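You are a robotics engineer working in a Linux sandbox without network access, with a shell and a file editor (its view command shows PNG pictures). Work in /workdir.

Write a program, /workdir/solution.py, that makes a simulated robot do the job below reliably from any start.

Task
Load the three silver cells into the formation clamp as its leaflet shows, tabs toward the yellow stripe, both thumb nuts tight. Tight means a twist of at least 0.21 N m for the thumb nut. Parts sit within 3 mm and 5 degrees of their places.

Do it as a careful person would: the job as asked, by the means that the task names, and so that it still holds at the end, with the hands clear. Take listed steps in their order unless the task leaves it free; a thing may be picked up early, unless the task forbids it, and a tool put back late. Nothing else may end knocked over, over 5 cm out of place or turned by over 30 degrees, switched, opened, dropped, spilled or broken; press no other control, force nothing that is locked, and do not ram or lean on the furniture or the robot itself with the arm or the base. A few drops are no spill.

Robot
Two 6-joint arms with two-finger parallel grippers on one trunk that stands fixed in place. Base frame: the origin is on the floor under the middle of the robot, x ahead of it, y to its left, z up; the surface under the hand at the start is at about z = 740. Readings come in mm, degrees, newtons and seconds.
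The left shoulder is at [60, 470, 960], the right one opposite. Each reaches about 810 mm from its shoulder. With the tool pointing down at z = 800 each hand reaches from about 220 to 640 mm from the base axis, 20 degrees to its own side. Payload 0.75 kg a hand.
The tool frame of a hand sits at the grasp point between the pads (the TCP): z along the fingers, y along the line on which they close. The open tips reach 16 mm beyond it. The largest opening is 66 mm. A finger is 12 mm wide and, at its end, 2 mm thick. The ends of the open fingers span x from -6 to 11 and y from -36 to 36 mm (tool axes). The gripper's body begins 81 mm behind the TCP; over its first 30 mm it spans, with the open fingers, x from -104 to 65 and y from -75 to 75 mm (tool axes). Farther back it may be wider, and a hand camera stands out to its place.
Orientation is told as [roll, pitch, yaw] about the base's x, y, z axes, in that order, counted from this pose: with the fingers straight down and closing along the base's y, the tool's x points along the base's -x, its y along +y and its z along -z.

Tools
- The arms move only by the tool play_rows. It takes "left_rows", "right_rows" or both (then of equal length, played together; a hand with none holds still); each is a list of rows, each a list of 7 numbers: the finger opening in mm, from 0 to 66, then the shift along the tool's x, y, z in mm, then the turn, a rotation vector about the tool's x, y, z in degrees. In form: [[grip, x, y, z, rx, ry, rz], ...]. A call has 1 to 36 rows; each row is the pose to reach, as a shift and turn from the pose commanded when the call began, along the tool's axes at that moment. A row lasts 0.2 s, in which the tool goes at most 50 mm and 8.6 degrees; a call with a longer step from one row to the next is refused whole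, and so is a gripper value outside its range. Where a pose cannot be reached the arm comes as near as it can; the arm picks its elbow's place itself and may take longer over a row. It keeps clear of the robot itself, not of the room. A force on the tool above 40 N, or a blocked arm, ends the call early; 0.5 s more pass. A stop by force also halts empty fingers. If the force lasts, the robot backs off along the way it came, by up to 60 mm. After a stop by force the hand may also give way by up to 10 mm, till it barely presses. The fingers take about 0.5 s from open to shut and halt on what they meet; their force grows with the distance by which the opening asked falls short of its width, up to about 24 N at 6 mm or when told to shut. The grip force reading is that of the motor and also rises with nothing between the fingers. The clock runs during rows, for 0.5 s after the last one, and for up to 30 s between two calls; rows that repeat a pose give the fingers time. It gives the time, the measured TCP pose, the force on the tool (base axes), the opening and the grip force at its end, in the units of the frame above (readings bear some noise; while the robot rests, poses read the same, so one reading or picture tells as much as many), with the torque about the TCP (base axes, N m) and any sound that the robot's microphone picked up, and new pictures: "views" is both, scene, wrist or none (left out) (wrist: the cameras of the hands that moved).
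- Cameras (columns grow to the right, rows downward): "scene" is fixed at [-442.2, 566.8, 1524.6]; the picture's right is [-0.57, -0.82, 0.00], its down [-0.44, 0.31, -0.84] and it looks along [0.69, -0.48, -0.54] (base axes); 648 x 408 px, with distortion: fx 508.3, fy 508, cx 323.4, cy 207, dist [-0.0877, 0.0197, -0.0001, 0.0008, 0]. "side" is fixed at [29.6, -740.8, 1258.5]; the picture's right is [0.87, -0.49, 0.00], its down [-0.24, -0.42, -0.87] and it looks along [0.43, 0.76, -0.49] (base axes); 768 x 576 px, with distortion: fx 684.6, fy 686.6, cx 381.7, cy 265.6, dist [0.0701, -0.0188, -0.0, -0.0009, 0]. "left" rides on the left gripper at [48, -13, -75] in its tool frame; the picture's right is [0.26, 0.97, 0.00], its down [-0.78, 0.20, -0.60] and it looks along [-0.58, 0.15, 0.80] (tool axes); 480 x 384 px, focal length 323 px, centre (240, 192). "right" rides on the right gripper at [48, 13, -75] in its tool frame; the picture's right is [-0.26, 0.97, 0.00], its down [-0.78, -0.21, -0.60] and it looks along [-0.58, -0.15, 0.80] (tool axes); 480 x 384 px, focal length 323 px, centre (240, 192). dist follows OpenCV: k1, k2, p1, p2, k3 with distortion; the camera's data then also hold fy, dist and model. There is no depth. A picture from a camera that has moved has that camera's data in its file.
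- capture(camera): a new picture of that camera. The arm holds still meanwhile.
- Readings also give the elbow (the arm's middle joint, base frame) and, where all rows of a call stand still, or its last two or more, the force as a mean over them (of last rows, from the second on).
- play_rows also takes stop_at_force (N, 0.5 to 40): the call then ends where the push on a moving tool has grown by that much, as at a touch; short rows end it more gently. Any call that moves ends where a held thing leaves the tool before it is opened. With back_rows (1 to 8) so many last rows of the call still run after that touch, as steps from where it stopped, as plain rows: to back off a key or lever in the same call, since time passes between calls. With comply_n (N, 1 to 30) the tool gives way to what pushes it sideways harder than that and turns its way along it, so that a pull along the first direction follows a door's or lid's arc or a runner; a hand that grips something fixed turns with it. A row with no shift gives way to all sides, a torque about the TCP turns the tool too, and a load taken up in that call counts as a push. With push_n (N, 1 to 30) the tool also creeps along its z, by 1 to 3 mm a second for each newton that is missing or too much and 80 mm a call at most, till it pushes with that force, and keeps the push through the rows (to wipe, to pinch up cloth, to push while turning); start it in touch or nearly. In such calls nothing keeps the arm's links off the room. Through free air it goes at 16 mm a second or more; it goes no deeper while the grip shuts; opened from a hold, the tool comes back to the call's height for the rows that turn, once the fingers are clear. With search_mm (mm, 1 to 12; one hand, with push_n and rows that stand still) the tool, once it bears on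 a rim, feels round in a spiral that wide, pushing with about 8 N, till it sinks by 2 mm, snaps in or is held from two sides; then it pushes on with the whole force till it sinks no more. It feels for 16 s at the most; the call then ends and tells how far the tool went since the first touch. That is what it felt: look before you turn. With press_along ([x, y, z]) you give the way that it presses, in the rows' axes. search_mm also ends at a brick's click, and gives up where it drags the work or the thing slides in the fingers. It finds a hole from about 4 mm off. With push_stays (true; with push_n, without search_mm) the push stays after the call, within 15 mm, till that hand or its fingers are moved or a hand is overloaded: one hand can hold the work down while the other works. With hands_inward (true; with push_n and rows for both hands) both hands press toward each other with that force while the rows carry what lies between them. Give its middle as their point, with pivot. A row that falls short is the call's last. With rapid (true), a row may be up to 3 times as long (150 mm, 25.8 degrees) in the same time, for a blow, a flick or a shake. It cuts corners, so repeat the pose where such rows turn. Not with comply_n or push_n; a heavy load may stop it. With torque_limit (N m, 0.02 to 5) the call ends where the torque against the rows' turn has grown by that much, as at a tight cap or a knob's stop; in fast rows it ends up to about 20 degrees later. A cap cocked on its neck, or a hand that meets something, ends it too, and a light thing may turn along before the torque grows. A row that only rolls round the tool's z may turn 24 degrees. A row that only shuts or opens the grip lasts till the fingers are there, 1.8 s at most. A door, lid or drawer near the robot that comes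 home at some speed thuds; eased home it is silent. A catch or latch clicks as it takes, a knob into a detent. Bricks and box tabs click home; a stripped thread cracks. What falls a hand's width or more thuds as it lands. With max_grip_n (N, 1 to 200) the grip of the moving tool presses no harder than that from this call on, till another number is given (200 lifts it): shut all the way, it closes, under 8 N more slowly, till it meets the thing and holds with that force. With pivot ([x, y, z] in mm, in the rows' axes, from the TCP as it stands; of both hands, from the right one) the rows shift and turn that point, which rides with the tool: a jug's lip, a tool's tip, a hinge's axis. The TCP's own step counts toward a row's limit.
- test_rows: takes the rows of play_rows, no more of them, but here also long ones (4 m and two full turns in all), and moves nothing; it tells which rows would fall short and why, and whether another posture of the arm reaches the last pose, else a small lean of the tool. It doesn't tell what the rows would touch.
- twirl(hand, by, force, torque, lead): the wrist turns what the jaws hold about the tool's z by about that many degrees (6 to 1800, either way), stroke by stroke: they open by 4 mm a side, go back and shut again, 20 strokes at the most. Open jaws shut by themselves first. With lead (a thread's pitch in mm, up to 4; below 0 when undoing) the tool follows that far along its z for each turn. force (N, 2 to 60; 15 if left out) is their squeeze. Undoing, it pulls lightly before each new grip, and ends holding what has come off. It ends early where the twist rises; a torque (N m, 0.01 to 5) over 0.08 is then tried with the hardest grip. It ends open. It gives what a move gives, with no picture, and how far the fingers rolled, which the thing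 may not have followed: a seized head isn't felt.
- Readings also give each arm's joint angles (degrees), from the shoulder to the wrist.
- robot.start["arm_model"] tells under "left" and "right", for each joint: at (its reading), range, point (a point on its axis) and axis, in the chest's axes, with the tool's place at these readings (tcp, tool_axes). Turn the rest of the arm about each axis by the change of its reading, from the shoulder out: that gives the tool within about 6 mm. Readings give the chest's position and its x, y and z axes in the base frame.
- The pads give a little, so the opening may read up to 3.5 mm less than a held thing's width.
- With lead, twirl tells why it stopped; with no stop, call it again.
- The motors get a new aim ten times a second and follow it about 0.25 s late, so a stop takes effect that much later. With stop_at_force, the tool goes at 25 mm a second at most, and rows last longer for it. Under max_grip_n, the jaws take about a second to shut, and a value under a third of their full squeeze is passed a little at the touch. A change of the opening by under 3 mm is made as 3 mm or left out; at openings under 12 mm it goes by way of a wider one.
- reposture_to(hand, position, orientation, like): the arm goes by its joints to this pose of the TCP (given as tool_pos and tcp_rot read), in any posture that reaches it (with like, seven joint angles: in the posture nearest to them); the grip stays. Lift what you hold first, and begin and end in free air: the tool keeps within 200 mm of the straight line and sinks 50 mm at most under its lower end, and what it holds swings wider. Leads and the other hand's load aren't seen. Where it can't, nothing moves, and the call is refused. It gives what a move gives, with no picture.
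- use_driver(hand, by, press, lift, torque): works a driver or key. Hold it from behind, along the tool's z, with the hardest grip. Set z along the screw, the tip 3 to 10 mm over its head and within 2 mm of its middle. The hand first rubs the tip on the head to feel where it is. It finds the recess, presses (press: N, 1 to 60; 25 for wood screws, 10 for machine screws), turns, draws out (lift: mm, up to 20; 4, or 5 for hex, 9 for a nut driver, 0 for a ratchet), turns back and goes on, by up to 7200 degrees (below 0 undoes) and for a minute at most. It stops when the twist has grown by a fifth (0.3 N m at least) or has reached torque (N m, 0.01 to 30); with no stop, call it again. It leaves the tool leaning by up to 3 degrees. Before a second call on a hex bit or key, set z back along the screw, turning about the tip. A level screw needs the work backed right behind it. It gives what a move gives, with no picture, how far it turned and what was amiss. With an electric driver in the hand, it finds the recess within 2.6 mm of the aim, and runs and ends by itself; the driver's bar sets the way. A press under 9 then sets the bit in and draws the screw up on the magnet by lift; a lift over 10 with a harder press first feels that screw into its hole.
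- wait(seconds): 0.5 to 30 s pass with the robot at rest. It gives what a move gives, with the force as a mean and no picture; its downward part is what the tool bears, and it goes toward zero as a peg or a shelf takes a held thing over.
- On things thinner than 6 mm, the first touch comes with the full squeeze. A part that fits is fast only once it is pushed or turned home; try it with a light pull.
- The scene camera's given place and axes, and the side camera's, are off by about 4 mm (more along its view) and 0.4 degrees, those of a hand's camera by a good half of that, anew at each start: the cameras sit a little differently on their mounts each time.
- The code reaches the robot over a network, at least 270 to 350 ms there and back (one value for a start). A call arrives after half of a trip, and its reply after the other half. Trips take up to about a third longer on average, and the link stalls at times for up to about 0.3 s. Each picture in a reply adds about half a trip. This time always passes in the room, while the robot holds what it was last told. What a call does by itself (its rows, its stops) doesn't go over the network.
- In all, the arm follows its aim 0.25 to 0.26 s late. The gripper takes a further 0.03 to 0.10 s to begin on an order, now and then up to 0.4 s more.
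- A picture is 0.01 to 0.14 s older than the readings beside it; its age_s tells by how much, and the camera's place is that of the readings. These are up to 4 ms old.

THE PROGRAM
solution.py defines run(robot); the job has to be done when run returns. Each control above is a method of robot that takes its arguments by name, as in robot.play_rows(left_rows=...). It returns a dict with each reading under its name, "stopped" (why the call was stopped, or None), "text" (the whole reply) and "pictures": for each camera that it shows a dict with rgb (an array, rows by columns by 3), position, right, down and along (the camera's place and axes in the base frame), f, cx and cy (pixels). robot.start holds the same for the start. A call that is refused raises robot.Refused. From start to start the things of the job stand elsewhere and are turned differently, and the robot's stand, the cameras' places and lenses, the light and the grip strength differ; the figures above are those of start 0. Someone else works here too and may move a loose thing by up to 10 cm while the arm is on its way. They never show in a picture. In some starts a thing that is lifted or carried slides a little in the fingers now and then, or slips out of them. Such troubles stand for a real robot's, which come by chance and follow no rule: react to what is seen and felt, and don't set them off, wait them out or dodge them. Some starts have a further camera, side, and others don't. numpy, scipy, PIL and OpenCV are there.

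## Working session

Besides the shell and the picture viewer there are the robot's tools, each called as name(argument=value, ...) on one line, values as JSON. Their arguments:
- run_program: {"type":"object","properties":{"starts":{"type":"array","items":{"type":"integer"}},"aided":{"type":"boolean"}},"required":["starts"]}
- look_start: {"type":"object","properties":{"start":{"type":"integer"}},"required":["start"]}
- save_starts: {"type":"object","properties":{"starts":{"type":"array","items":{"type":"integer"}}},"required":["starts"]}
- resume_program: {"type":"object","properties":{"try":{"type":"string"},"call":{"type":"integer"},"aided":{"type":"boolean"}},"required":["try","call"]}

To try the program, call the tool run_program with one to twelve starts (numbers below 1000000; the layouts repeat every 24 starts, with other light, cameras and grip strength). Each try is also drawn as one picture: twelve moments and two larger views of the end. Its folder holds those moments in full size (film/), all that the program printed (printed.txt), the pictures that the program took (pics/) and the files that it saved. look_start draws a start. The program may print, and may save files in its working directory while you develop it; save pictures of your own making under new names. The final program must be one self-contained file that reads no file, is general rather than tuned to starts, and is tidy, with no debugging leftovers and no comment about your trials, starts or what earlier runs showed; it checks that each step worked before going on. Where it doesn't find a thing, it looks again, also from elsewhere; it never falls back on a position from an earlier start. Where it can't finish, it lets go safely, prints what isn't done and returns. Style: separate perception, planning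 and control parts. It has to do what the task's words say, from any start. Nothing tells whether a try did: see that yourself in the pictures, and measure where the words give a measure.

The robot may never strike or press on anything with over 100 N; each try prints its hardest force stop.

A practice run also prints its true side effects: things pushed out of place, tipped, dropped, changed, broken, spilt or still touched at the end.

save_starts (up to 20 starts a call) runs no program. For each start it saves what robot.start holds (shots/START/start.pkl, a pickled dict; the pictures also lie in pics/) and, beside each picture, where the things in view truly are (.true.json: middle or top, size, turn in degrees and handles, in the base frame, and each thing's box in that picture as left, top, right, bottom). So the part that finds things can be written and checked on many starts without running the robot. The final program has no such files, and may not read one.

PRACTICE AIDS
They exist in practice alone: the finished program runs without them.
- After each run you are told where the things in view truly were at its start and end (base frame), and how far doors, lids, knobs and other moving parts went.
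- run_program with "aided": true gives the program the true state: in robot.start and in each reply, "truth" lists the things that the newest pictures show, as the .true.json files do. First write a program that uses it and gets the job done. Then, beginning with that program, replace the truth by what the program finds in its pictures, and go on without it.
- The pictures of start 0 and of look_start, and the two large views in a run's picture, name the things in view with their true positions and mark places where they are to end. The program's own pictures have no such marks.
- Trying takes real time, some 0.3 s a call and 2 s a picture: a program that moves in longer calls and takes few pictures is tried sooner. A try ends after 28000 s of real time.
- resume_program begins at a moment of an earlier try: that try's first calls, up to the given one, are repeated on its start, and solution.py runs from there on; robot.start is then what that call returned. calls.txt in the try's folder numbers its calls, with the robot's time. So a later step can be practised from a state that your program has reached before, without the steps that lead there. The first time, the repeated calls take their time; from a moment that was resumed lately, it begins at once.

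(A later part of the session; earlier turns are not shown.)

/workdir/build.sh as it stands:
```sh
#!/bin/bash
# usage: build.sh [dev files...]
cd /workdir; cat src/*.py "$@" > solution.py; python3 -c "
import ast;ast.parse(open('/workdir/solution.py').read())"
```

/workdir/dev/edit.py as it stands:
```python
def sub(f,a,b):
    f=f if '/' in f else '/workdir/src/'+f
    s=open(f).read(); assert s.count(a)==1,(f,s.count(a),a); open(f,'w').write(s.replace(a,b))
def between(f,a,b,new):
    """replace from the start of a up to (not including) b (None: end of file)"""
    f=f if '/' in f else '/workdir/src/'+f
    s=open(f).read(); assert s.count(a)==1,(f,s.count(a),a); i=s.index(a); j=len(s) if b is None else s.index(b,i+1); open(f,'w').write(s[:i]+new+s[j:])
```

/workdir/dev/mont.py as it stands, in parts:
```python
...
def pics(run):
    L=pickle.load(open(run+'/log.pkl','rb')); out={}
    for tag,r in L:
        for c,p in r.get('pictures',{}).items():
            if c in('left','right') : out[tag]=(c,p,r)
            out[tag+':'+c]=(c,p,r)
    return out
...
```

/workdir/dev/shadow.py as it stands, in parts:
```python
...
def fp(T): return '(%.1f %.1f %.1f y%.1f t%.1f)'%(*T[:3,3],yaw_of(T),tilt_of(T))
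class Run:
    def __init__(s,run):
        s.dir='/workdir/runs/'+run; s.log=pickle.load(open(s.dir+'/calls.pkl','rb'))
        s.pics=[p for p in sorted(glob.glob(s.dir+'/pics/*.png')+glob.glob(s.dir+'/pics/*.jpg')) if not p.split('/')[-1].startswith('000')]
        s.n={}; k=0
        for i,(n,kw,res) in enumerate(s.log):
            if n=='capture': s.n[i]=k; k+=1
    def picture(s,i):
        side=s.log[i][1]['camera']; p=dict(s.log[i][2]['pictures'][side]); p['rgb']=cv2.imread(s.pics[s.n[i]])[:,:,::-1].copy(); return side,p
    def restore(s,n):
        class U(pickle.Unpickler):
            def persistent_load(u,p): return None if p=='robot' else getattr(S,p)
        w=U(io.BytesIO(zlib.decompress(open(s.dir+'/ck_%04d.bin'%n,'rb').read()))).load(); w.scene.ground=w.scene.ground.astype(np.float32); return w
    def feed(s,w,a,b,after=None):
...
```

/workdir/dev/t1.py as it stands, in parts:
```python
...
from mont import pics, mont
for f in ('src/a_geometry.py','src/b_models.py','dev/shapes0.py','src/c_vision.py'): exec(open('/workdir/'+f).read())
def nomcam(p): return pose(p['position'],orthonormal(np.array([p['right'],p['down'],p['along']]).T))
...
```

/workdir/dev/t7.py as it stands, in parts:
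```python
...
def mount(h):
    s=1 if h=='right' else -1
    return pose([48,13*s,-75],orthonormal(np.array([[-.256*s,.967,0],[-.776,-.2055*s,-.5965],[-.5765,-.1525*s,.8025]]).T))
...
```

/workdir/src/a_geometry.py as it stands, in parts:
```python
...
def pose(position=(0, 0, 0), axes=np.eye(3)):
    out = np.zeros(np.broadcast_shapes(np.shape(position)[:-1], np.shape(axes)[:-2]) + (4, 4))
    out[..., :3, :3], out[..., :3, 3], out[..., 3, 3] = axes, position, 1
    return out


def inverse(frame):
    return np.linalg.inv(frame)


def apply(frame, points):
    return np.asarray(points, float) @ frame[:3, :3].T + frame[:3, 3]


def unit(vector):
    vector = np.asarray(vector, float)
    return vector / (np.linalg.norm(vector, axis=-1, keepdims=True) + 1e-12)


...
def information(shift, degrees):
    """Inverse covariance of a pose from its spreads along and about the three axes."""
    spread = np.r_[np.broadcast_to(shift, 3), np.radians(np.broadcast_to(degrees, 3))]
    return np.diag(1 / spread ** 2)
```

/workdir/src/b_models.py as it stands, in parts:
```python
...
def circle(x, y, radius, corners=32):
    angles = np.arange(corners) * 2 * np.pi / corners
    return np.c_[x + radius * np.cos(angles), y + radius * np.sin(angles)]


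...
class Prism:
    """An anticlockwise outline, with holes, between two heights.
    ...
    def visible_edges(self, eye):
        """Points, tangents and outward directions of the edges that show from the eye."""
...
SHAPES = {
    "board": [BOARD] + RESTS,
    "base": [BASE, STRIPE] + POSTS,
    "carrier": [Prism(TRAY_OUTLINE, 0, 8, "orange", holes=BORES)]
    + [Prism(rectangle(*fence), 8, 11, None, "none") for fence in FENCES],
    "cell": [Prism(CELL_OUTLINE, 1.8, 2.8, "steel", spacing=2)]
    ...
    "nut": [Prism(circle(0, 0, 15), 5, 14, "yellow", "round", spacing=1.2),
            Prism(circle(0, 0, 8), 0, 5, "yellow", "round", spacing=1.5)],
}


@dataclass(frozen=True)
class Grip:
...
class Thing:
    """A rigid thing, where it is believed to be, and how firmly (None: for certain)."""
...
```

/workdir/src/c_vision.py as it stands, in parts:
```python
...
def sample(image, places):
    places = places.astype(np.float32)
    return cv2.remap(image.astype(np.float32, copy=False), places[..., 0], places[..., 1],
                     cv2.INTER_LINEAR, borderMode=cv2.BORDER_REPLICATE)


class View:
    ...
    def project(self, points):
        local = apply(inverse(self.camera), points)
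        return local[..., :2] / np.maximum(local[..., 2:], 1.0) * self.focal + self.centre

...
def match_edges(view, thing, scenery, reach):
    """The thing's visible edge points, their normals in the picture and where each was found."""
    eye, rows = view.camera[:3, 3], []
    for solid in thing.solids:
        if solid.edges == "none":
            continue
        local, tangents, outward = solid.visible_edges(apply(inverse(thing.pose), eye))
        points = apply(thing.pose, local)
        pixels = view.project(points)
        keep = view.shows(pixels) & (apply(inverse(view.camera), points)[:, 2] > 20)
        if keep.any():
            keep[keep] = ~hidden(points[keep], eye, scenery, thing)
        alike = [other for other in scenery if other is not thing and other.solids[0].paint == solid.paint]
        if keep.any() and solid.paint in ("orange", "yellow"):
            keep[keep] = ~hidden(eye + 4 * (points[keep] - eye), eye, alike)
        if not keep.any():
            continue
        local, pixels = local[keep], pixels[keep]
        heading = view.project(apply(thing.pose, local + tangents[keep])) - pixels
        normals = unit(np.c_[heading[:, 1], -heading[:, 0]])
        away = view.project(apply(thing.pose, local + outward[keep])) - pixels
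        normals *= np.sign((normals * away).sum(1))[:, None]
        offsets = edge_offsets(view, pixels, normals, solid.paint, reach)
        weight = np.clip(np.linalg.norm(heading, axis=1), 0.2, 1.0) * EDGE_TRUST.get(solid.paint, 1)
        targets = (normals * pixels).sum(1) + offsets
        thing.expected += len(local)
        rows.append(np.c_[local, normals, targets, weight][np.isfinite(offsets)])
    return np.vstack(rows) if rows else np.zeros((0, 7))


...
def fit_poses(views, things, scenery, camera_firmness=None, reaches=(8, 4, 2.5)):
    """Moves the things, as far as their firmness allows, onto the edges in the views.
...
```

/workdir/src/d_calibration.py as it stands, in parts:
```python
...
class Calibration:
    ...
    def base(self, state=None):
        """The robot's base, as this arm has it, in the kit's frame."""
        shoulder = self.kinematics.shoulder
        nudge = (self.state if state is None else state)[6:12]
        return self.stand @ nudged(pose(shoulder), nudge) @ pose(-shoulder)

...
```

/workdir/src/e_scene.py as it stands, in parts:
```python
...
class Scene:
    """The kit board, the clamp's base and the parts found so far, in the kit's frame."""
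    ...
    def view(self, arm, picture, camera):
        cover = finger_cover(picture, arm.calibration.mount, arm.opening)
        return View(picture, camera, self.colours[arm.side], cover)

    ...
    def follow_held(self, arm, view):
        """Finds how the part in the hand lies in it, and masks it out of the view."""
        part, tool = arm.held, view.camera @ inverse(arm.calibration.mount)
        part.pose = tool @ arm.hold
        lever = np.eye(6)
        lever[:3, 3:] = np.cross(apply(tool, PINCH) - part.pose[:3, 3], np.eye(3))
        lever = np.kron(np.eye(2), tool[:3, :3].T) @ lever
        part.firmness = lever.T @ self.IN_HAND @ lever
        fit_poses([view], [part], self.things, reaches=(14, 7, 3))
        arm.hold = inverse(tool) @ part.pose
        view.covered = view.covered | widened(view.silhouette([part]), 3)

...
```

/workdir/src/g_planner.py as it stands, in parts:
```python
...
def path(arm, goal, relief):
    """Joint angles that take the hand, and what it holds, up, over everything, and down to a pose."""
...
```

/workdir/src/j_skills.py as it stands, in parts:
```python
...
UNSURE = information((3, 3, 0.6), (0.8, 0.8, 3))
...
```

View /workdir/pics/m.png

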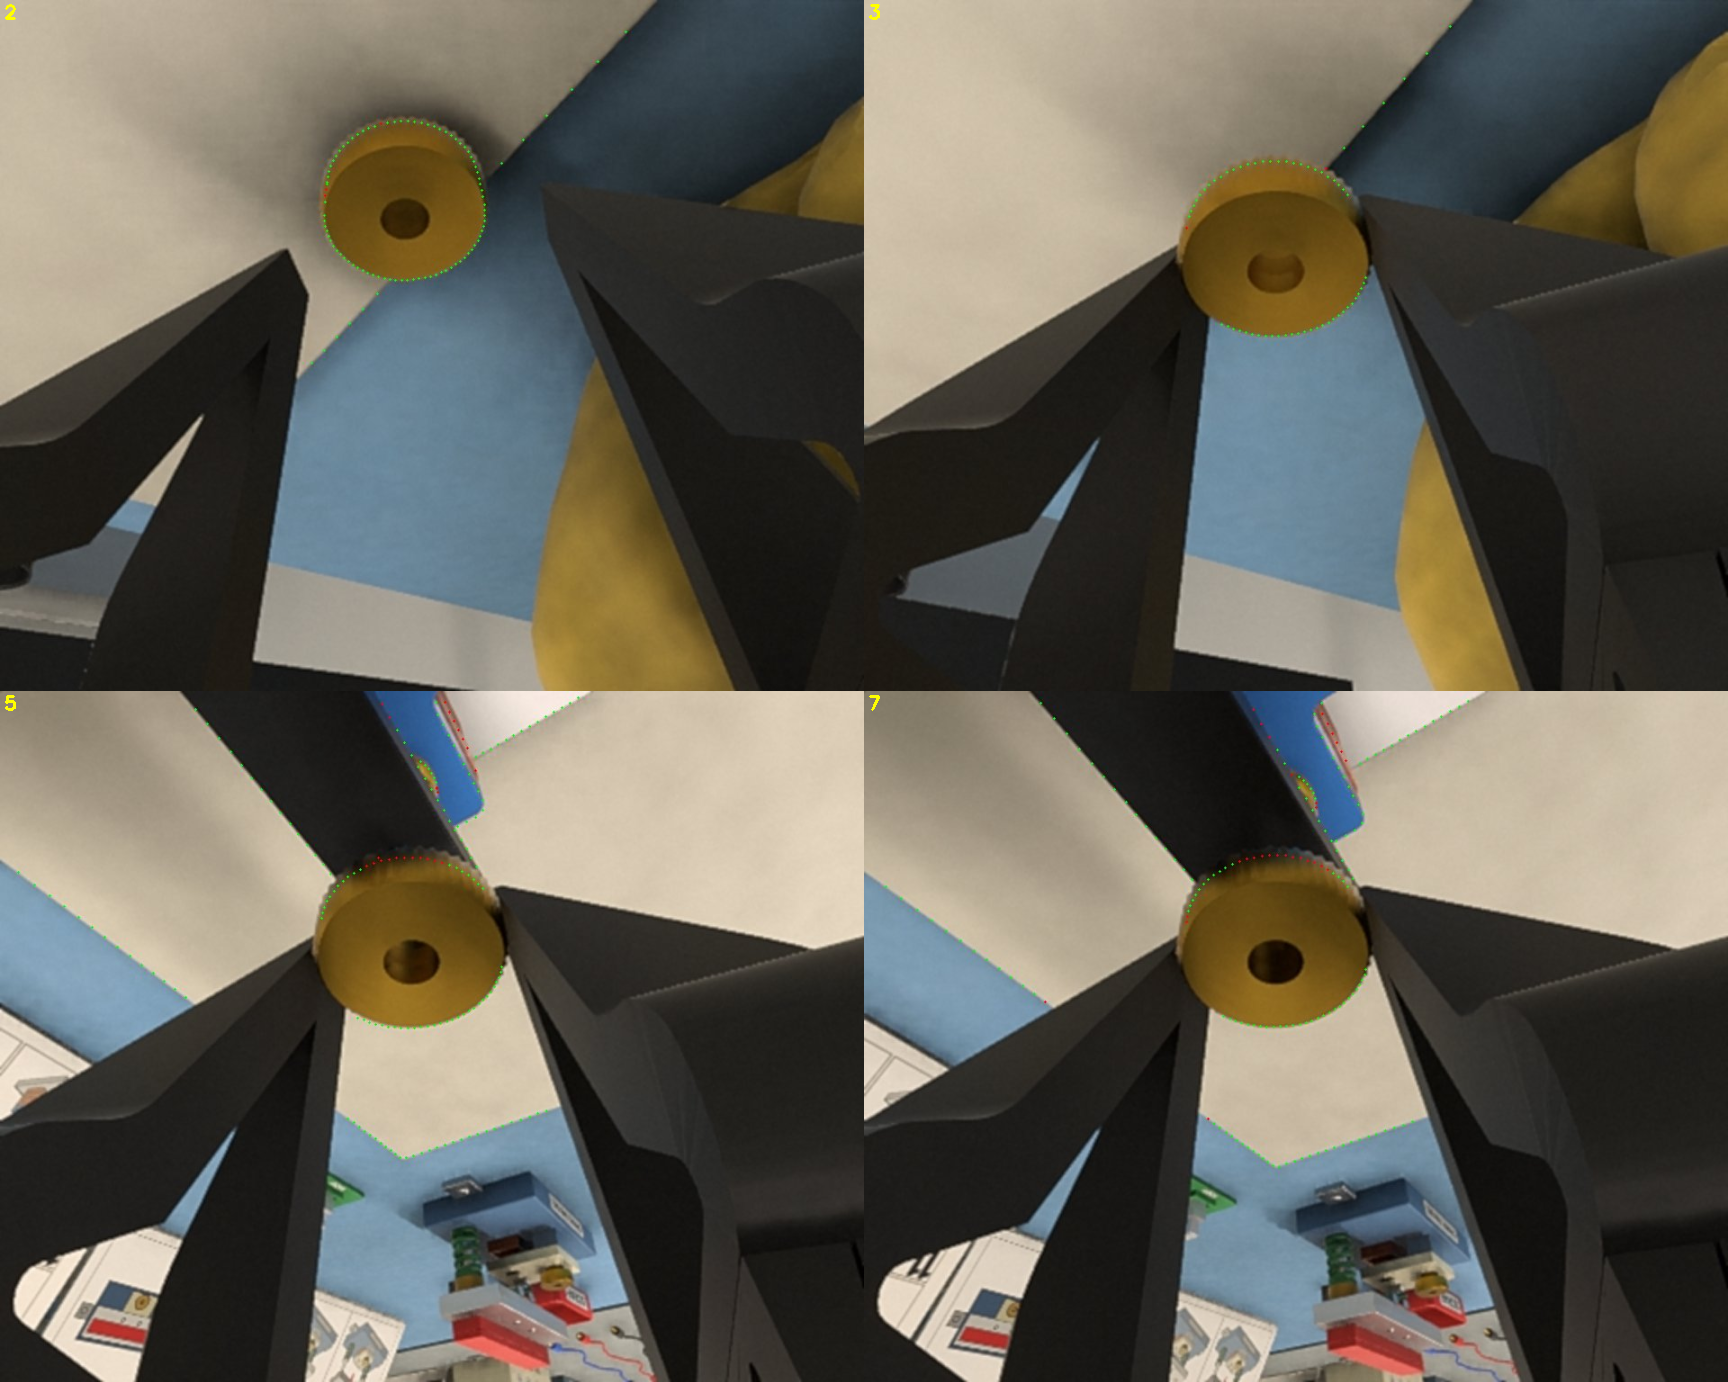

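```bash
cd /workdir; ./build.sh; cat > dev/t_nut2.py <<'EOF'
import sys; sys.path.insert(0,'/workdir/dev')
from shadow import *
R=Run('026_start12'); w=R.restore(360); arm=w.arms[0]
nut=min([p for p in w.scene.parts if p.kind=='nut'],key=lambda p:np.linalg.norm(p.pose[:2,3]-(-38.6,-307)))
views=[]
def rec(i,a,v): views.append((i,v,nut.pose.copy(),a.tool.copy(),a.calibration.mount.copy()))
R.feed(w,0,12,rec)
arm.held=nut; 
h=inverse(arm.tool)@nut.pose; print('hold at pick',h.round(2))
arm.hold=h
R.feed(w,12,32,rec)
pickle.dump(views,open('/tmp/nv26.pkl','wb'))
for i,v,p,tool,m in views:
    # radial scan of the top rim and bore on the plane of the top face
    top=p@pose((0,0,14))
    out=[]
    for r0,lo,hi in ((14.6,12,17),(4.3,2.8,6)):
        ang=np.radians(np.arange(0,360,5)); rs=np.arange(lo,hi,0.05)
        P=np.stack([np.cos(ang)[:,None]*rs,np.sin(ang)[:,None]*rs,0*ang[:,None]*rs],-1)
        px=v.project(apply(top,P)); col=sample(np.log(v.rgb+6),px)
        g=np.linalg.norm(col[:,6:]-col[:,:-6],axis=2); r=rs[3:-3][g.argmax(1)]
        A=np.c_[np.ones(len(ang)),np.cos(ang),np.sin(ang)]; wgt=np.ones(len(ang))
        for _ in range(8):
            x=np.linalg.lstsq(A*wgt[:,None],r*wgt,rcond=None)[0]; wgt=1/(1+((r-A@x)/0.2)**2)
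        out.append((x,(wgt>.5).mean()))
    print(i,fp(p),out)
ims=[]
for n in (0,1,2,4,6,9):
    i,v,p,_,_=views[n]; c=v.project(apply(p,(0,0,10))); k=5
    im=cv2.resize(v.rgb[:,:,::-1].astype(np.uint8),None,fx=k,fy=k,interpolation=cv2.INTER_CUBIC)
    x,y=int(c[0]*k),int(c[1]*k); ims.append(cv2.copyMakeBorder(im,300,300,300,300,0)[y+10:y+590,x+10:x+590])
cv2.imwrite('pics/m.png',np.vstack([np.hstack(ims[:3]),np.hstack(ims[3:])]))
EOF
python3 dev/t_nut2.py
```

```text
hold at pick [[-0.78  0.61 -0.18  7.1 ]
 [ 0.61  0.79  0.01  0.05]
 [ 0.14 -0.1  -0.98 17.39]
 [ 0.    0.    0.    1.  ]]
3 (-38.6 -307.1 -0.6 y-89.2 t0.4) [(array([14.4 , -0.08,  0.74]), np.float64(0.18055555555555555)), (array([ 4.11, -0.14, -0.45]), np.float64(0.2638888888888889))]
5 (-38.6 -307.0 -0.6 y-89.2 t0.4) [(array([14.64, -0.53, -0.8 ]), np.float64(0.1388888888888889)), (array([ 4.24, -0.46,  0.49]), np.float64(0.2361111111111111))]
14 (-38.8 -306.1 21.9 y-89.5 t6.4) [(array([13.58, -0.56,  1.03]), np.float64(0.3888888888888889)), (array([ 4.3 , -0.8 ,  0.74]), np.float64(0.19444444444444445))]
17 (-1.8 66.7 116.9 y112.9 t0.3) [(array([15.04, -0.25,  0.25]), np.float64(0.7777777777777778)), (array([ 4.65, -0.2 ,  0.12]), np.float64(0.8333333333333334))]
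19 (-0.8 68.8 106.2 y113.2 t1.4) [(array([15.32, -0.72,  0.7 ]), np.float64(0.4583333333333333)), (array([ 4.6 , -0.78,  0.52]), np.float64(0.9027777777777778))]
23 (0.7 66.9 101.6 y112.8 t1.3) [(array([15.53, -0.18,  0.15]), np.float64(0.4722222222222222)), (array([ 4.66, -0.26, -0.02]), np.float64(0.9305555555555556))]
24 (0.7 67.7 101.6 y112.7 t0.4) [(array([15.43, -0.67,  0.53]), np.float64(0.3888888888888889)), (array([ 4.51, -0.59,  0.83]), np.float64(0.7777777777777778))]
26 (0.6 66.8 101.1 y93.0 t0.6) [(array([15.48, -0.72,  0.6 ]), np.float64(0.4027777777777778)), (array([ 4.51, -0.76,  0.66]), np.float64(0.8472222222222222))]
28 (0.5 67.3 100.4 y73.1 t1.1) [(array([15.52, -0.68,  0.45]), np.float64(0.3472222222222222)), (array([ 4.51, -0.85,  0.92]), np.float64(0.6944444444444444))]
30 (1.3 67.1 99.7 y53.3 t1.3) [(array([15.46, -0.69,  0.3 ]), np.float64(0.3472222222222222)), (array([ 4.52, -0.86,  0.67]), np.float64(0.5694444444444444))]
32 (1.4 67.8 103.0 y53.3 t1.1) [(array([15.05, -0.87,  0.72]), np.float64(0.5)), (array([ 4.3 , -1.26,  0.76]), np.float64(0.7083333333333334))]
```

View /workdir/pics/m.png

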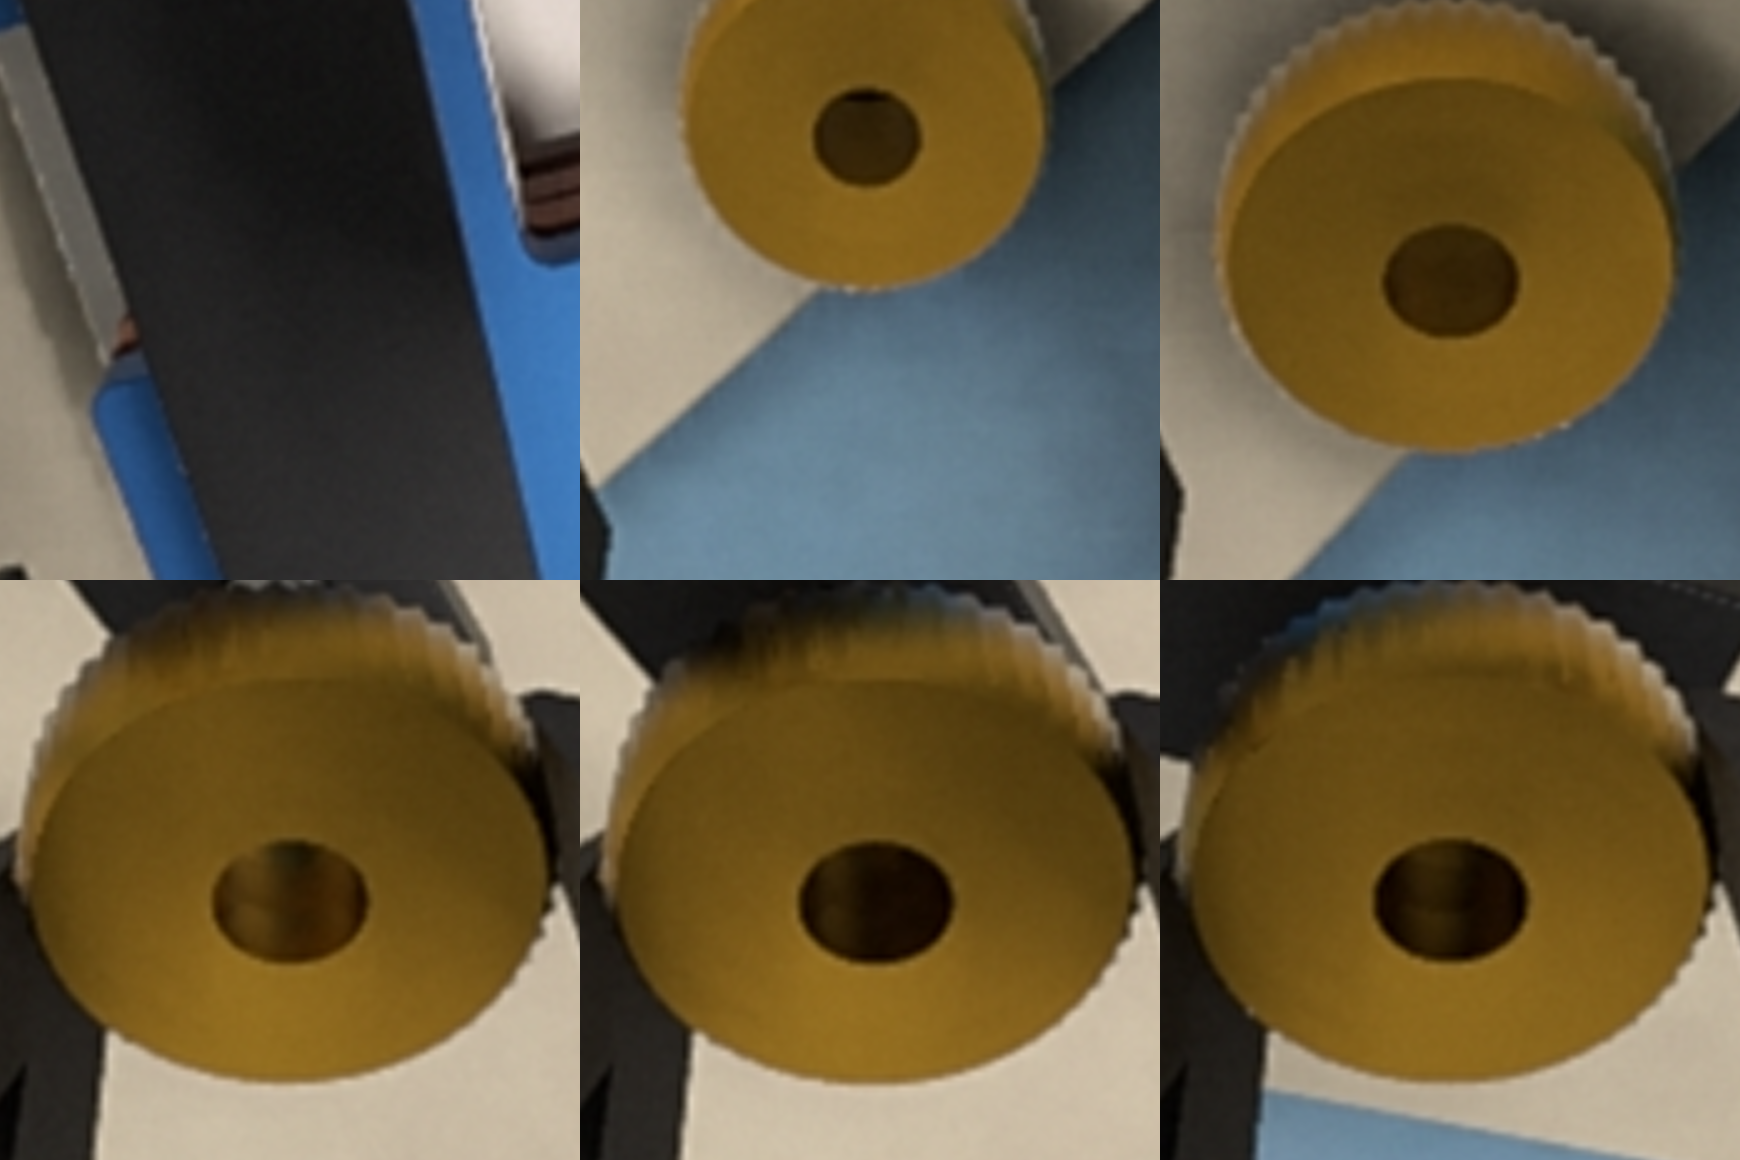

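```bash
cd /workdir; python3 - <<'EOF'
import sys; sys.path.insert(0,'dev')
from edit import sub
sub('dev/shadow.py',"            if n=='capture': s.n[i]=k; k+=1\n","            if n=='capture': s.n[i]=k; k+=1\n        s.pics=s.pics[-k:]\n")
EOF
python3 dev/t_nut2.py; for r in 022 023 025; do ls runs/${r}_start12/pics | grep -c png; ls runs/${r}_start12/ov* | wc -l; ls runs/${r}_start12/ck*; done; head -30 runs/022_start12/log.txt | cut -c1-250
```

```text
hold at pick [[-0.85  0.5  -0.18  5.99]
 [ 0.51  0.86  0.   -0.25]
 [ 0.15 -0.09 -0.98 20.39]
 [ 0.    0.    0.    1.  ]]
3 (-38.8 -307.0 -0.8 y-96.8 t0.4) [(array([14.57, -0.67,  0.72]), np.float64(0.375)), (array([ 4.28, -0.21,  0.22]), np.float64(1.0))]
5 (-39.2 -307.0 -1.1 y-96.3 t0.5) [(array([14.67, -0.23,  0.2 ]), np.float64(0.7361111111111112)), (array([ 4.49, -0.14,  0.07]), np.float64(0.9722222222222222))]
14 (-39.3 -306.8 29.1 y-96.7 t2.0) [(array([14.98, -0.19,  0.21]), np.float64(0.8055555555555556)), (array([ 4.61, -0.1 ,  0.12]), np.float64(0.8472222222222222))]
17 (-1.6 66.6 118.3 y105.4 t2.9) [(array([15.36, -0.56,  0.39]), np.float64(0.4444444444444444)), (array([ 4.63, -0.55,  0.5 ]), np.float64(0.8194444444444444))]
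19 (-0.9 70.2 107.6 y105.5 t0.4) [(array([15.3 , -0.65,  0.8 ]), np.float64(0.4027777777777778)), (array([ 4.57, -0.7 ,  0.94]), np.float64(0.8194444444444444))]
23 (1.0 68.6 99.8 y104.8 t0.5) [(array([15.42, -0.48,  0.35]), np.float64(0.3194444444444444)), (array([ 4.57, -0.67,  0.57]), np.float64(0.8333333333333334))]
24 (1.0 68.4 100.3 y104.5 t0.8) [(array([15.4 , -0.65,  0.48]), np.float64(0.375)), (array([ 4.57, -0.77,  0.75]), np.float64(0.8194444444444444))]
26 (1.1 68.0 100.1 y84.8 t0.6) [(array([15.36, -0.44,  0.44]), np.float64(0.375)), (array([ 4.57, -0.8 ,  0.63]), np.float64(0.7222222222222222))]
28 (1.9 68.3 99.6 y64.8 t0.5) [(array([15.3 , -0.26,  0.34]), np.float64(0.4444444444444444)), (array([ 4.55, -0.89,  0.58]), np.float64(0.6388888888888888))]
30 (2.4 67.7 99.3 y45.0 t0.6) [(array([15.6 , -0.77,  0.2 ]), np.float64(0.4861111111111111)), (array([ 4.59, -0.79,  0.49]), np.float64(0.7361111111111112))]
32 (2.6 69.3 104.7 y45.0 t1.2) [(array([15.36, -0.65,  0.52]), np.float64(0.4444444444444444)), (array([ 4.63, -0.75,  0.26]), np.float64(0.8055555555555556))]
10
9
runs/022_start12/ck_0377.bin
25
24
runs/023_start12/ck_0406.bin
runs/023_start12/ck_0435.bin
runs/023_start12/ck_0469.bin
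runs/023_start12/ck_0499.bin
runs/023_start12/ck_0527.bin
117
116
runs/025_start12/ck_0360.bin
[0/0] plan === nut right grip(0, 0, 9.5) lean 0 skew 0 cost 0.0 final True (60.9 -295.2 -0.2 y27.1 t0.2) -> (0.3 -71.4 93.0 y0.0 t0.0) (0 calls)
[2/1] look r (65 -294 51) corr -0.1 1.1 -0.2 boa 36/36 bas 43/97 nut 60/86 nut 16/19 | bas(0.6 -0.8 0.5 y-0.2 t0.1)
[3/1] glide [2.2, -1.5, 0.2] [-0.2, -0.2, 0.0] (1 calls)
[4/2] look r (62 -296 21) corr -0.9 0.2 0.8 boa 32/32 nut 73/86 | 
[5/2] align True [0.2, 0.4, 1.1] [1.1, -0.0, -0.2] (1 calls)
[6/2] glide [-0.6, -1.4, 0.1] [0.0, 0.2, -0.3] (1 calls)
[7/2] sink [0.7, 0.3, -0.4] [0.1, -0.2, 0.1] z=1.3 F=[-0.6, -0.3, 4.5] (1 calls)
[8/2] set_grip (0, 200) -> 28.5 f=25.6 (1 calls)
[9/2] glide [0.2, -0.4, 3.4] [-0.1, -0.0, 0.0] (1 calls)
[10/3]   held 55/57 change [0.2, -1.1, -0.2] [-0.3, 4.3, 0.0] open 28.5
[10/3] look r (62 -293 32) corr 0.6 0.5 -0.5 boa 33/33 bas 20/34 nut 55/57 nut 18/19 | nut(63.4 -292.6 28.2 y20.1 t4.7)
[12/4]   held 46/47 change [0.7, 0.2, -0.9] [-0.3, 2.6, 0.0] open 28.5
[12/4] look r (-3 -71 124) corr 0.4 0.2 0.6 boa 60/61 bas 51/117 car 9/17 pla 64/73 bar 112/114 nut 46/47 | bas(0.6 -0.3 0.5 y-0.2 t0.2) pla(0.4 2.1 51.0 y0.0 t0.7) bar(0.5 0.2 83.6 y-0.1 t0.2) nut(-2.5 -72.0 121.0 y0.2 t3.0)
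[13/4] glide [1.8, 2.1, 4.4] [0.4, -0.3, -0.1] (1 calls)
[14/5]   held 49/49 change [0.2, 0.1, -0.2] [-0.6, 0.5, 0.2] open 28.5
[14/5] look r (1 -68 118) corr 0.1 -0.0 0.0 boa 61/62 bas 52/115 pla 61/70 bar 116/117 nut 49/49 | bas(0.6 -0.2 0.5 y-0.2 t0.2) pla(0.4 2.1 51.0 y0.0 t0.7) bar(0.5 0.2 83.7 y-0.1 t0.3) nut(2.1 -69.2 115.6 y-0.2 t0.4)
[15/5] align True [0.4, 0.3, 1.6] [-0.0, 0.4, -0.3] (1 calls)
[16/5] feel [0.7, -0.4, 1.2] [0.5, 0.2, 0.5] z=100.2 F=[1.0, -0.2, 5.4] (1 calls)
[17/6]   held 45/45 change [-0.1, 0.0, -0.5] [-0.0, -2.0, 0.0] open 28.5
[17/6] look r (-0 -71 103) corr -0.3 -0.2 0.2 boa 54/55 bas 45/102 pla 57/67 bar 117/121 nut 45/45 | bas(0.7 -0.2 0.4 y-0.2 t0.2) pla(0.5 2.5 51.0 y0.0 t0.7) bar(0.6 0.3 83.7 y-0.1 t0.3) nut(0.8 -71.5 100.8 y0.5 t2.5)
[17/6] CKPT 377 on stub
[18/6] STOPPED twirl the arm has no room for the strokes
[18/6] TEXT twirl fingers rolled: 252.0 | strokes: 5 | stopped: the arm has no room for the strokes
[18/6] twirl (-0.2 -60.0 77.2 y-41.3 t172.6) 42.8 [0.03, 0.08, 0.31] [ 37.   32.3  85.8  12.4  56.7 165.9]
[19/7] look r (1 -60 77) corr 1.3 0.2 0.3 boa 33/34 bas 25/37 car 11/17 pla 20/31 bar 39/58 nut 0/19 | bar(0.6 0.3 83.8 y-0.3 t0.3)
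[20/7] STOPPED twirl the twist at the wrist rose to the torque asked for
[20/7] TEXT twirl fingers rolled: 18.0 | strokes: 2 | stopped: the twist at the wrist rose to the torque asked for
[20/7] twirl (2.7 -54.0 57.7 y-48.3 t172.1) 66.0 [-0.01, -0.03, 0.15] [ 37.6  34.4  86.3  12.4  52.9 172.3]
[21/8] look r (3 -54 58) corr -0.2 0.5 0.0 boa 27/27 bas 22/35 car 14/21 pla 30/44 bar 43/58 spr 16/18 | pla(-0.8 1.6 51.2 y-0.5 t0.8) bar(1.1 -0.1 83.9 y-0.1 t0.3)
[22/8] STOPPED twirl the twist at the wrist rose to the torque asked for
```

```bash
cd /workdir; grep -h "held" runs/021_start*/log.txt | awk '{print}' | python3 -c "
import sys,re,numpy as np
rows=[]
for l in sys.stdin:
    m=re.findall(r'\[([-0-9., ]+)\]',l)
    a=np.array(eval('['+m[0]+']')); b=np.array(eval('['+m[1]+']'))
    if np.abs(a).max()>2 or np.abs(b).max()>4: print(l.strip())
"; grep -n "look\|set_grip\|screw\|CKPT" runs/023_start12/log.txt | cut -c1-200 | head -40;  grep -n "held\|===\|SETBACK" runs/025_start12/log.txt | cut -c1-160 | head -60
```

```text
3:[2/0] set_grip (46,) -> 46.5 f=0.1 (1 calls)
5:[4/1] look r (2 -71 100) corr 0.6 -0.1 0.2 boa 70/70 bas 97/172 pla 96/133 bar 120/122 nut 53/73 | bas(0.7 -0.0 0.3 y-0.2 t0.2) pla(0.3 2.1 51.0 y0.2 t0.7) bar(0.4 0.2 83.9 y-0.2 t0.4) nut(0.3 -70.9
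10:[7/1] set_grip (0, 10) -> 28.8 f=10.3 (1 calls)
13:[9/1] set_grip (46,) -> 45.8 f=0.1 (1 calls)
14:[11/2] look r (2 -70 107) corr 0.3 -0.1 0.4 boa 75/75 bas 108/184 car 11/19 pla 90/142 bar 127/133 nut 57/73 | bas(0.7 0.4 0.3 y-0.2 t0.2) pla(0.2 1.6 51.1 y0.2 t0.7) bar(0.4 -0.1 84.0 y-0.2 t0.5) 
18:[14/2] set_grip (0, 10) -> 28.8 f=9.9 (1 calls)
21:[16/2] set_grip (46,) -> 45.8 f=0.0 (1 calls)
22:[18/3] look r (-1 -72 103) corr 0.3 -0.1 0.2 boa 74/74 bas 103/186 car 17/26 pla 91/137 bar 126/132 nut 67/73 | bas(0.7 0.5 0.3 y-0.2 t0.2) pla(0.2 1.5 51.1 y0.2 t0.7) bar(0.4 -0.1 84.0 y-0.2 t0.5)
26:[21/3] set_grip (0, 10) -> 28.8 f=9.8 (1 calls)
29:[23/3] set_grip (46,) -> 45.8 f=0.1 (1 calls)
30:[25/4] look r (-1 -69 107) corr 0.1 0.1 0.4 boa 76/76 bas 82/156 car 17/27 pla 94/139 bar 128/134 nut 72/74 | bas(0.7 0.6 0.2 y-0.1 t0.2) pla(0.2 1.4 51.1 y0.2 t0.7) bar(0.4 -0.1 84.1 y-0.1 t0.4) n
34:[27/4] set_grip (0, 10) -> 28.8 f=9.9 (1 calls)
37:[29/4] set_grip (46,) -> 45.8 f=0.1 (1 calls)
38:[29/4] CKPT 406 
39:[31/5] look r (1 -70 103) corr 0.2 0.1 0.1 boa 75/75 bas 106/176 car 16/25 pla 88/137 bar 130/135 nut 60/73 | bas(0.7 0.6 0.2 y-0.1 t0.2) pla(0.2 1.3 51.1 y0.1 t0.7) bar(0.4 -0.1 84.1 y-0.1 t0.4) n
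43:[34/5] set_grip (0, 10) -> 28.8 f=10.2 (1 calls)
46:[36/5] set_grip (46,) -> 45.8 f=0.1 (1 calls)
47:[38/6] look r (-1 -70 97) corr 0.2 -0.1 0.3 boa 73/73 bas 88/153 car 15/26 pla 89/115 bar 130/135 nut 69/73 | bas(0.7 0.5 0.1 y-0.1 t0.2) pla(0.2 1.4 51.1 y0.2 t0.7) bar(0.4 -0.2 84.1 y-0.1 t0.4) n
51:[40/6] set_grip (0, 10) -> 28.8 f=9.7 (1 calls)
54:[43/6] set_grip (46,) -> 45.8 f=0.0 (1 calls)
55:[45/7] look r (-0 -68 95) corr 0.0 -0.2 0.3 boa 71/71 bas 84/150 car 15/26 pla 82/115 bar 129/134 nut 64/74 | bas(0.7 0.5 0.1 y-0.1 t0.2) pla(0.2 1.4 51.2 y0.2 t0.7) bar(0.4 -0.2 84.1 y-0.1 t0.4) n
59:[47/7] set_grip (0, 10) -> 28.8 f=9.7 (1 calls)
62:[50/7] set_grip (46,) -> 45.8 f=0.0 (1 calls)
63:[52/8] look r (2 -68 95) corr 0.1 -0.2 0.2 boa 70/70 bas 93/151 car 16/25 pla 90/131 bar 127/135 nut 56/74 | bas(0.7 0.6 0.1 y-0.1 t0.2) pla(0.2 1.4 51.2 y0.2 t0.7) bar(0.4 -0.2 84.1 y-0.1 t0.3) nu
67:[55/8] set_grip (0, 10) -> 28.5 f=9.5 (1 calls)
70:[58/8] set_grip (46,) -> 45.5 f=0.0 (1 calls)
71:[58/8] CKPT 435 
72:[60/9] look r (2 -66 99) corr -0.1 -0.2 0.2 boa 70/70 bas 102/173 car 16/24 pla 88/142 bar 128/137 nut 52/74 | bas(0.8 0.7 0.1 y-0.1 t0.2) pla(0.3 1.2 51.2 y0.1 t0.7) bar(0.4 -0.1 84.1 y-0.1 t0.3) 
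76:[63/9] set_grip (0, 10) -> 28.8 f=9.8 (1 calls)
79:[66/9] set_grip (46,) -> 45.8 f=0.2 (1 calls)
80:[68/10] look r (3 -69 97) corr 0.1 -0.1 0.0 boa 46/46 bas 130/204 car 16/25 pla 105/144 bar 131/136 nut 52/74 | bas(0.8 0.7 0.1 y-0.1 t0.2) pla(0.3 1.2 51.2 y0.1 t0.7) bar(0.5 -0.1 84.1 y-0.1 t0.3)
84:[72/10] set_grip (0, 10) -> 28.5 f=10.1 (1 calls)
87:[75/10] set_grip (46,) -> 45.5 f=0.0 (1 calls)
88:[77/11] look r (-1 -74 96) corr 0.0 -0.3 0.1 boa 20/21 bas 104/174 car 17/26 pla 86/115 bar 128/135 nut 64/74 | bas(0.8 0.6 0.1 y-0.1 t0.2) pla(0.3 1.3 51.2 y0.2 t0.7) bar(0.4 -0.1 84.1 y-0.1 t0.3)
92:[81/11] set_grip (0, 10) -> 28.5 f=9.8 (1 calls)
95:[84/11] set_grip (46,) -> 45.5 f=0.1 (1 calls)
96:[86/12] look r (0 -73 97) corr 0.2 -0.0 0.1 boa 72/72 bas 99/171 car 16/27 pla 95/123 bar 124/134 nut 64/73 | bas(0.8 0.5 0.1 y-0.2 t0.2) pla(0.3 1.3 51.2 y0.1 t0.7) bar(0.4 -0.1 84.1 y-0.1 t0.3) n
100:[89/12] set_grip (0, 10) -> 28.5 f=10.4 (1 calls)
103:[92/12] set_grip (46,) -> 45.5 f=0.0 (1 calls)
104:[92/12] CKPT 469 
2:[0/0] plan === nut right grip(0, 0, 9.5) lean 12 skew 0 cost 2.7 final True (-38.6 -307.1 -0.6 y150.8 t0.4) -> (0.7 68.6 100.0 y-15.2 t0.0) (0 calls)
11:[14/3]   held 55/58 change [-1.1, -1.1, -0.0] [0.2, -0.3, -0.1] open 28.5
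13:[17/4]   held 46/50 change [-0.0, -0.1, -0.1] [0.2, 1.8, 0.0] open 28.5
16:[19/5]   held 44/46 change [-0.0, -0.0, 0.0] [0.1, 0.1, -0.0] open 28.5
20:[22/6]   held 43/45 change [0.1, -0.0, -0.3] [-0.0, 1.1, -0.0] open 28.5
27:[26/7] !!! SETBACK the nut did not stay on its post
36:[33/10] plan === nut right grip(0, 0, 9.5) lean 12 skew 0 cost 2.8 final True (60.9 -295.2 -0.2 y-152.9 t0.2) -> (0.6 69.9 100.0 y-15.2 t0.0) (4 calls)
45:[42/13]   held 57/59 change [-1.2, -1.2, 0.9] [0.5, -2.9, -0.2] open 29.0
47:[44/14]   held 49/50 change [0.2, -0.1, 0.0] [0.5, 3.8, -0.4] open 29.0
50:[46/15]   held 50/51 change [0.1, -0.0, -0.1] [0.1, 0.2, -0.3] open 29.0
54:[49/16]   held 46/47 change [0.1, -0.0, -0.2] [0.2, 1.3, -0.2] open 29.0
61:[53/17] !!! SETBACK the nut did not stay on its post
100:[119/47] plan === nut left grip(0, 0, 9.5) lean 4 skew 0 cost 7.9 final False (-32.3 120.4 -2.8 y-159.2 t0.1) -> (-165.0 55.0 0.0 y90.0 t0.0) (63 calls)
109:[133/50]   held 59/60 change [-2.4, 0.9, 4.0] [0.2, 4.0, -0.1] open 29.0
111:[135/51]   held 59/61 change [-0.3, -0.1, 0.4] [0.4, -0.5, -0.2] open 29.0
148:[202/79] plan === nut right grip(0, 0, 9.5) lean 12 skew 0 cost 2.9 final True (-166.4 58.3 -3.7 y25.7 t1.0) -> (0.8 70.8 100.0 y-15.2 t0.0) (61 calls)
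157:[215/82]   held 40/63 change [-2.5, -0.8, 3.7] [-0.3, 0.2, -0.0] open 28.5
159:[217/83]   held 55/62 change [-0.1, -0.2, 0.3] [-0.5, 4.5, 0.0] open 28.5
162:[219/84]   held 51/54 change [-0.1, 0.0, 0.2] [0.0, -0.1, -0.2] open 28.5
166:[221/85]   held 45/48 change [0.0, -0.1, -0.1] [-0.2, 1.0, -0.1] open 28.5
174:[226/86] !!! SETBACK the nut did not stay on its post
213:[292/116] !!! SETBACK no nut was found within reachTraceback (most recent call last):
  File "<string>", line 6, in <module>
    a=np.array(eval('['+m[0]+']')); b=np.array(eval('['+m[1]+']'))
                        ~^^^
IndexError: list index out of range
```

```bash
cd /workdir; cat > dev/mk_nutset.py <<'EOF'
import sys; sys.path.insert(0,'/workdir/dev')
from shadow import *
out=[]
R=Run('023_start12'); R0=Run('022_start12'); w=R0.restore(377); arm=w.arms[0]; nut=arm.held; arm.held=None; w.scene.parts.remove(nut)
views=[]
R.feed(w,0,160,lambda i,a,v:views.append((i,v,apply(w.scene.base.pose,(0,-70,0)))))
for n,(i,v,p) in enumerate(views[:21]): out.append(('post%d'%n,v,pose(p*(1,1,0)+(0,0,99.3-0.4167*n))))
for i,v,p,tool,m in pickle.load(open('/tmp/nv26.pkl','rb')):
    if i<10: out.append(('board%d'%i,v,pose(p[:3,3]*(1,1,0))))
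    elif i>=23 and i<32:
        v.covered=np.zeros_like(v.covered); out.append(('held%d'%i,v,pose((0.5,66,103.5))))
    else:
        v.covered=np.zeros_like(v.covered); out.append(('air%d'%i,v,p))
for _,v,_ in out: v.paints={}
pickle.dump(out,open('/tmp/nutset.pkl','wb'))
EOF
python3 dev/mk_nutset.py; cat > dev/t_nut3.py <<'EOF'
import sys; sys.path.insert(0,'/workdir/dev')
from shadow import *
D=pickle.load(open('/tmp/nutset.pkl','rb'))
def run(tag,firm=information((5,5,5),(8,8,1)),show=False,reaches=(14,7,3,2)):
    rows=[]
    for name,v,p in D:
        t=Thing('nut',p,firm); fit_poses([v],[t],[t],reaches=reaches)
        d=t.pose[:3,3]-p[:3,3]; tilt=np.degrees(t.pose[:2,2])
        ray=unit(p[:3,3]-v.camera[:3,3])
        rows.append((name,d@ray,*d,*tilt,t.matched,t.expected))
        if show: print(name,np.round(rows[-1][1:],1),fp(t.pose))
    for k in ('post','board','held'):
        a=np.array([r[1:] for r in rows if r[0].startswith(k)]); print(tag,k,'mean',a.mean(0).round(1),'sd',a.std(0).round(1)[:6])
if __name__=='__main__':
    run('old')
    for r,b in ((14.5,4.4),(14.6,4.4)):
        S.SHAPES['nut']=[Prism(circle(0,0,r,64),5,14,None,'top',holes=[circle(0,0,b)],spacing=1.2)]
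        run('grad %s'%r,reaches=(6,3,2))
        S.SHAPES['nut']=[Prism(circle(0,0,r,64),5,14,'yellow','top',holes=[circle(0,0,b)],spacing=1.2)]
        run('paint %s'%r)
EOF
python3 dev/t_nut3.py
```

```text
old post mean [ 4.6 -0.3  1.7 -4.3 -0.3  2.7 73.  86. ] sd [0.3 0.2 0.5 0.3 0.8 1. ]
old board mean [ 3.9 -0.8 -0.9 -3.8 -2.9 -2.5 85.5 86. ] sd [1.8 0.4 0.5 1.7 1.  1.3]
old held mean [ 3.6  0.6  2.1 -3.3  0.5  0.9 81.  86. ] sd [0.2 0.3 0.3 0.2 0.2 0.2]
grad 14.5 post mean [ 1.1 -0.1 -0.1 -1.3 -0.8  0.6 88.  93. ] sd [0.5 0.1 0.5 0.3 0.3 0.4]
grad 14.5 board mean [-0.2  0.7  0.5 -0.3 -1.1 -0.5 87.5 93. ] sd [1.1 0.3 0.3 0.9 0.6 0.5]
grad 14.5 held mean [ 0.5 -1.1  1.  -1.  -2.  -2.7 77.4 93. ] sd [0.3 0.3 0.6 0.2 1.  0.9]
paint 14.5 post mean [ 0.3 -0.4 -0.  -0.4  0.7 -9.1 68.2 93. ] sd [0.5 0.2 0.5 0.3 0.8 1.5]
paint 14.5 board mean [-1.2  0.4  0.3  1.1  8.8  7.9 73.  93. ] sd [0.9 0.4 0.4 0.8 1.2 0.4]
paint 14.5 held mean [-2.1 -2.3 -0.2  0.8 -7.8 -6.2 71.6 93. ] sd [0.2 0.5 1.1 0.3 3.1 3.9]
grad 14.6 post mean [ 1.7 -0.2  0.1 -1.8 -0.8  0.7 89.  94. ] sd [0.4 0.1 0.5 0.3 0.3 0.4]
grad 14.6 board mean [ 0.6  0.5  0.2 -0.9 -1.2 -0.5 88.  94. ] sd [1.1 0.3 0.3 1.  0.6 0.6]
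grad 14.6 held mean [ 1.1 -0.7  1.1 -1.4 -2.1 -2.6 74.  94. ] sd [0.3 0.2 0.4 0.2 1.1 1.1]
paint 14.6 post mean [ 0.9 -0.4  0.2 -0.9  0.5 -9.  69.2 94. ] sd [0.4 0.1 0.4 0.3 0.6 1.4]
paint 14.6 board mean [-0.4  0.1  0.   0.4  8.9  8.  73.5 94. ] sd [1.  0.4 0.4 0.8 1.5 0.5]
paint 14.6 held mean [-1.5 -2.1 -0.   0.4 -7.7 -6.1 72.6 94. ] sd [0.3 0.4 1.  0.3 3.1 3.9]
```

```bash
cd /workdir; python3 - <<'EOF'
import sys; sys.path.insert(0,'dev')
from edit import sub
sub('b_models.py','''            Prism(circle(0, 0, 8), 0, 5, "yellow", "round", spacing=1.5)],
}
''','''            Prism(circle(0, 0, 8), 0, 5, "yellow", "round", spacing=1.5)],
}
# A nut's knurl mirrors its surroundings, so close fits go by its matt top instead.
FACES = {"nut": Prism(circle(0, 0, 14.4, 64), 13, 14, None, "top", holes=[circle(0, 0, 4.4)], spacing=1.2)}
''')
sub('c_vision.py','''    eye, rows = view.camera[:3, 3], []
    for solid in thing.solids:
        if solid.edges == "none":
            continue
        local, tangents, outward = solid.visible_edges(apply(inverse(thing.pose), eye))
''','''    eye, rows = view.camera[:3, 3], []
    own_eye = apply(inverse(thing.pose), eye)
    close_fit = thing.kind in FACES and reach <= 5 and unit(own_eye)[2] > 0.35
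    for solid in [FACES[thing.kind]] if close_fit else thing.solids:
        if solid.edges == "none":
            continue
        local, tangents, outward = solid.visible_edges(own_eye)
''')
sub('e_scene.py','reaches=(14, 7, 3))','reaches=(14, 7, 4, 2.5))')
EOF
./build.sh; cat > dev/t_nut4.py <<'EOF'
import sys; sys.path.insert(0,'/workdir/dev')
from shadow import *
for unc in (0,1):
  R=Run('026_start12'); w=R.restore(360); arm=w.arms[0]
  nut=min([p for p in w.scene.parts if p.kind=='nut'],key=lambda p:np.linalg.norm(p.pose[:2,3]-(-38.6,-307)))
  fh=S.Scene.follow_held
  if unc:
    def f2(s,a,v):
        c=v.covered; v.covered=np.zeros_like(c); fh(s,a,v); v.covered=v.covered|c
    S.Scene.follow_held=f2
  def rec(i,a,v): print(i,fp(nut.pose),nut.matched,nut.expected,None if a.hold is None or a.held is None else a.hold[:3,3].round(1))
  nut.firmness=UNSURE; R.feed(w,0,4,rec); nut.firmness=UNSURE
  R.feed(w,4,12,rec)
  arm.held=nut; arm.hold=inverse(arm.tool)@nut.pose; print(arm.hold[:3,3])
  R.feed(w,12,32,rec)
  S.Scene.follow_held=fh
EOF
python3 dev/t_nut4.py
```

```text
3 (-38.5 -306.8 -1.0 y-89.2 t0.9) 86 93 None
5 (-38.4 -307.0 -1.1 y-89.2 t0.9) 89 93 None
[ 7.27  0.34 18.11]
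14 (-37.7 -305.9 30.7 y-89.5 t1.7) 61 67 [ 7.5 -0.3 17.9]
17 (-3.1 64.3 121.4 y112.7 t0.7) 51 68 [ 7.4 -0.3 17.9]
19 (-2.3 67.8 110.4 y112.9 t3.5) 55 68 [ 7.4 -0.3 18. ]
23 (-0.4 66.4 102.5 y112.4 t4.0) 55 68 [ 7.3 -0.3 18.1]
24 (-0.3 66.5 102.5 y112.4 t4.0) 55 68 [ 7.3 -0.3 18.1]
26 (-1.0 66.4 102.7 y92.8 t3.9) 50 68 [ 7.3 -0.3 18.1]
28 (-0.9 67.3 102.6 y72.9 t4.1) 46 68 [ 7.2 -0.3 18.2]
30 (-0.7 67.7 102.5 y53.1 t3.8) 53 68 [ 7.3 -0.3 18. ]
32 (-0.6 69.2 108.0 y53.1 t3.6) 52 68 [ 7.4 -0.3 17.9]
3 (-38.5 -306.8 -1.0 y-89.2 t0.9) 86 93 None
5 (-38.4 -307.0 -1.1 y-89.2 t0.9) 89 93 None
[ 7.27  0.34 18.11]
14 (-37.8 -305.9 30.6 y-89.5 t1.5) 87 93 [ 7.5 -0.3 17.9]
17 (-3.0 64.3 121.4 y112.8 t0.5) 75 93 [ 7.4 -0.3 17.9]
19 (-2.4 67.8 110.4 y113.0 t3.5) 79 93 [ 7.4 -0.3 18. ]
23 (-0.4 66.3 102.6 y112.5 t3.8) 81 93 [ 7.4 -0.3 18. ]
24 (-0.3 66.4 102.6 y112.5 t3.9) 82 93 [ 7.4 -0.3 18. ]
26 (-1.2 66.2 102.9 y92.9 t3.7) 75 93 [ 7.4 -0.3 17.9]
28 (-1.3 67.2 102.9 y73.0 t3.7) 71 93 [ 7.5 -0.3 17.8]
30 (-0.9 67.7 102.6 y53.2 t3.7) 75 93 [ 7.4 -0.3 17.8]
32 (-0.8 69.2 108.2 y53.3 t3.4) 75 93 [ 7.6 -0.2 17.7]
```

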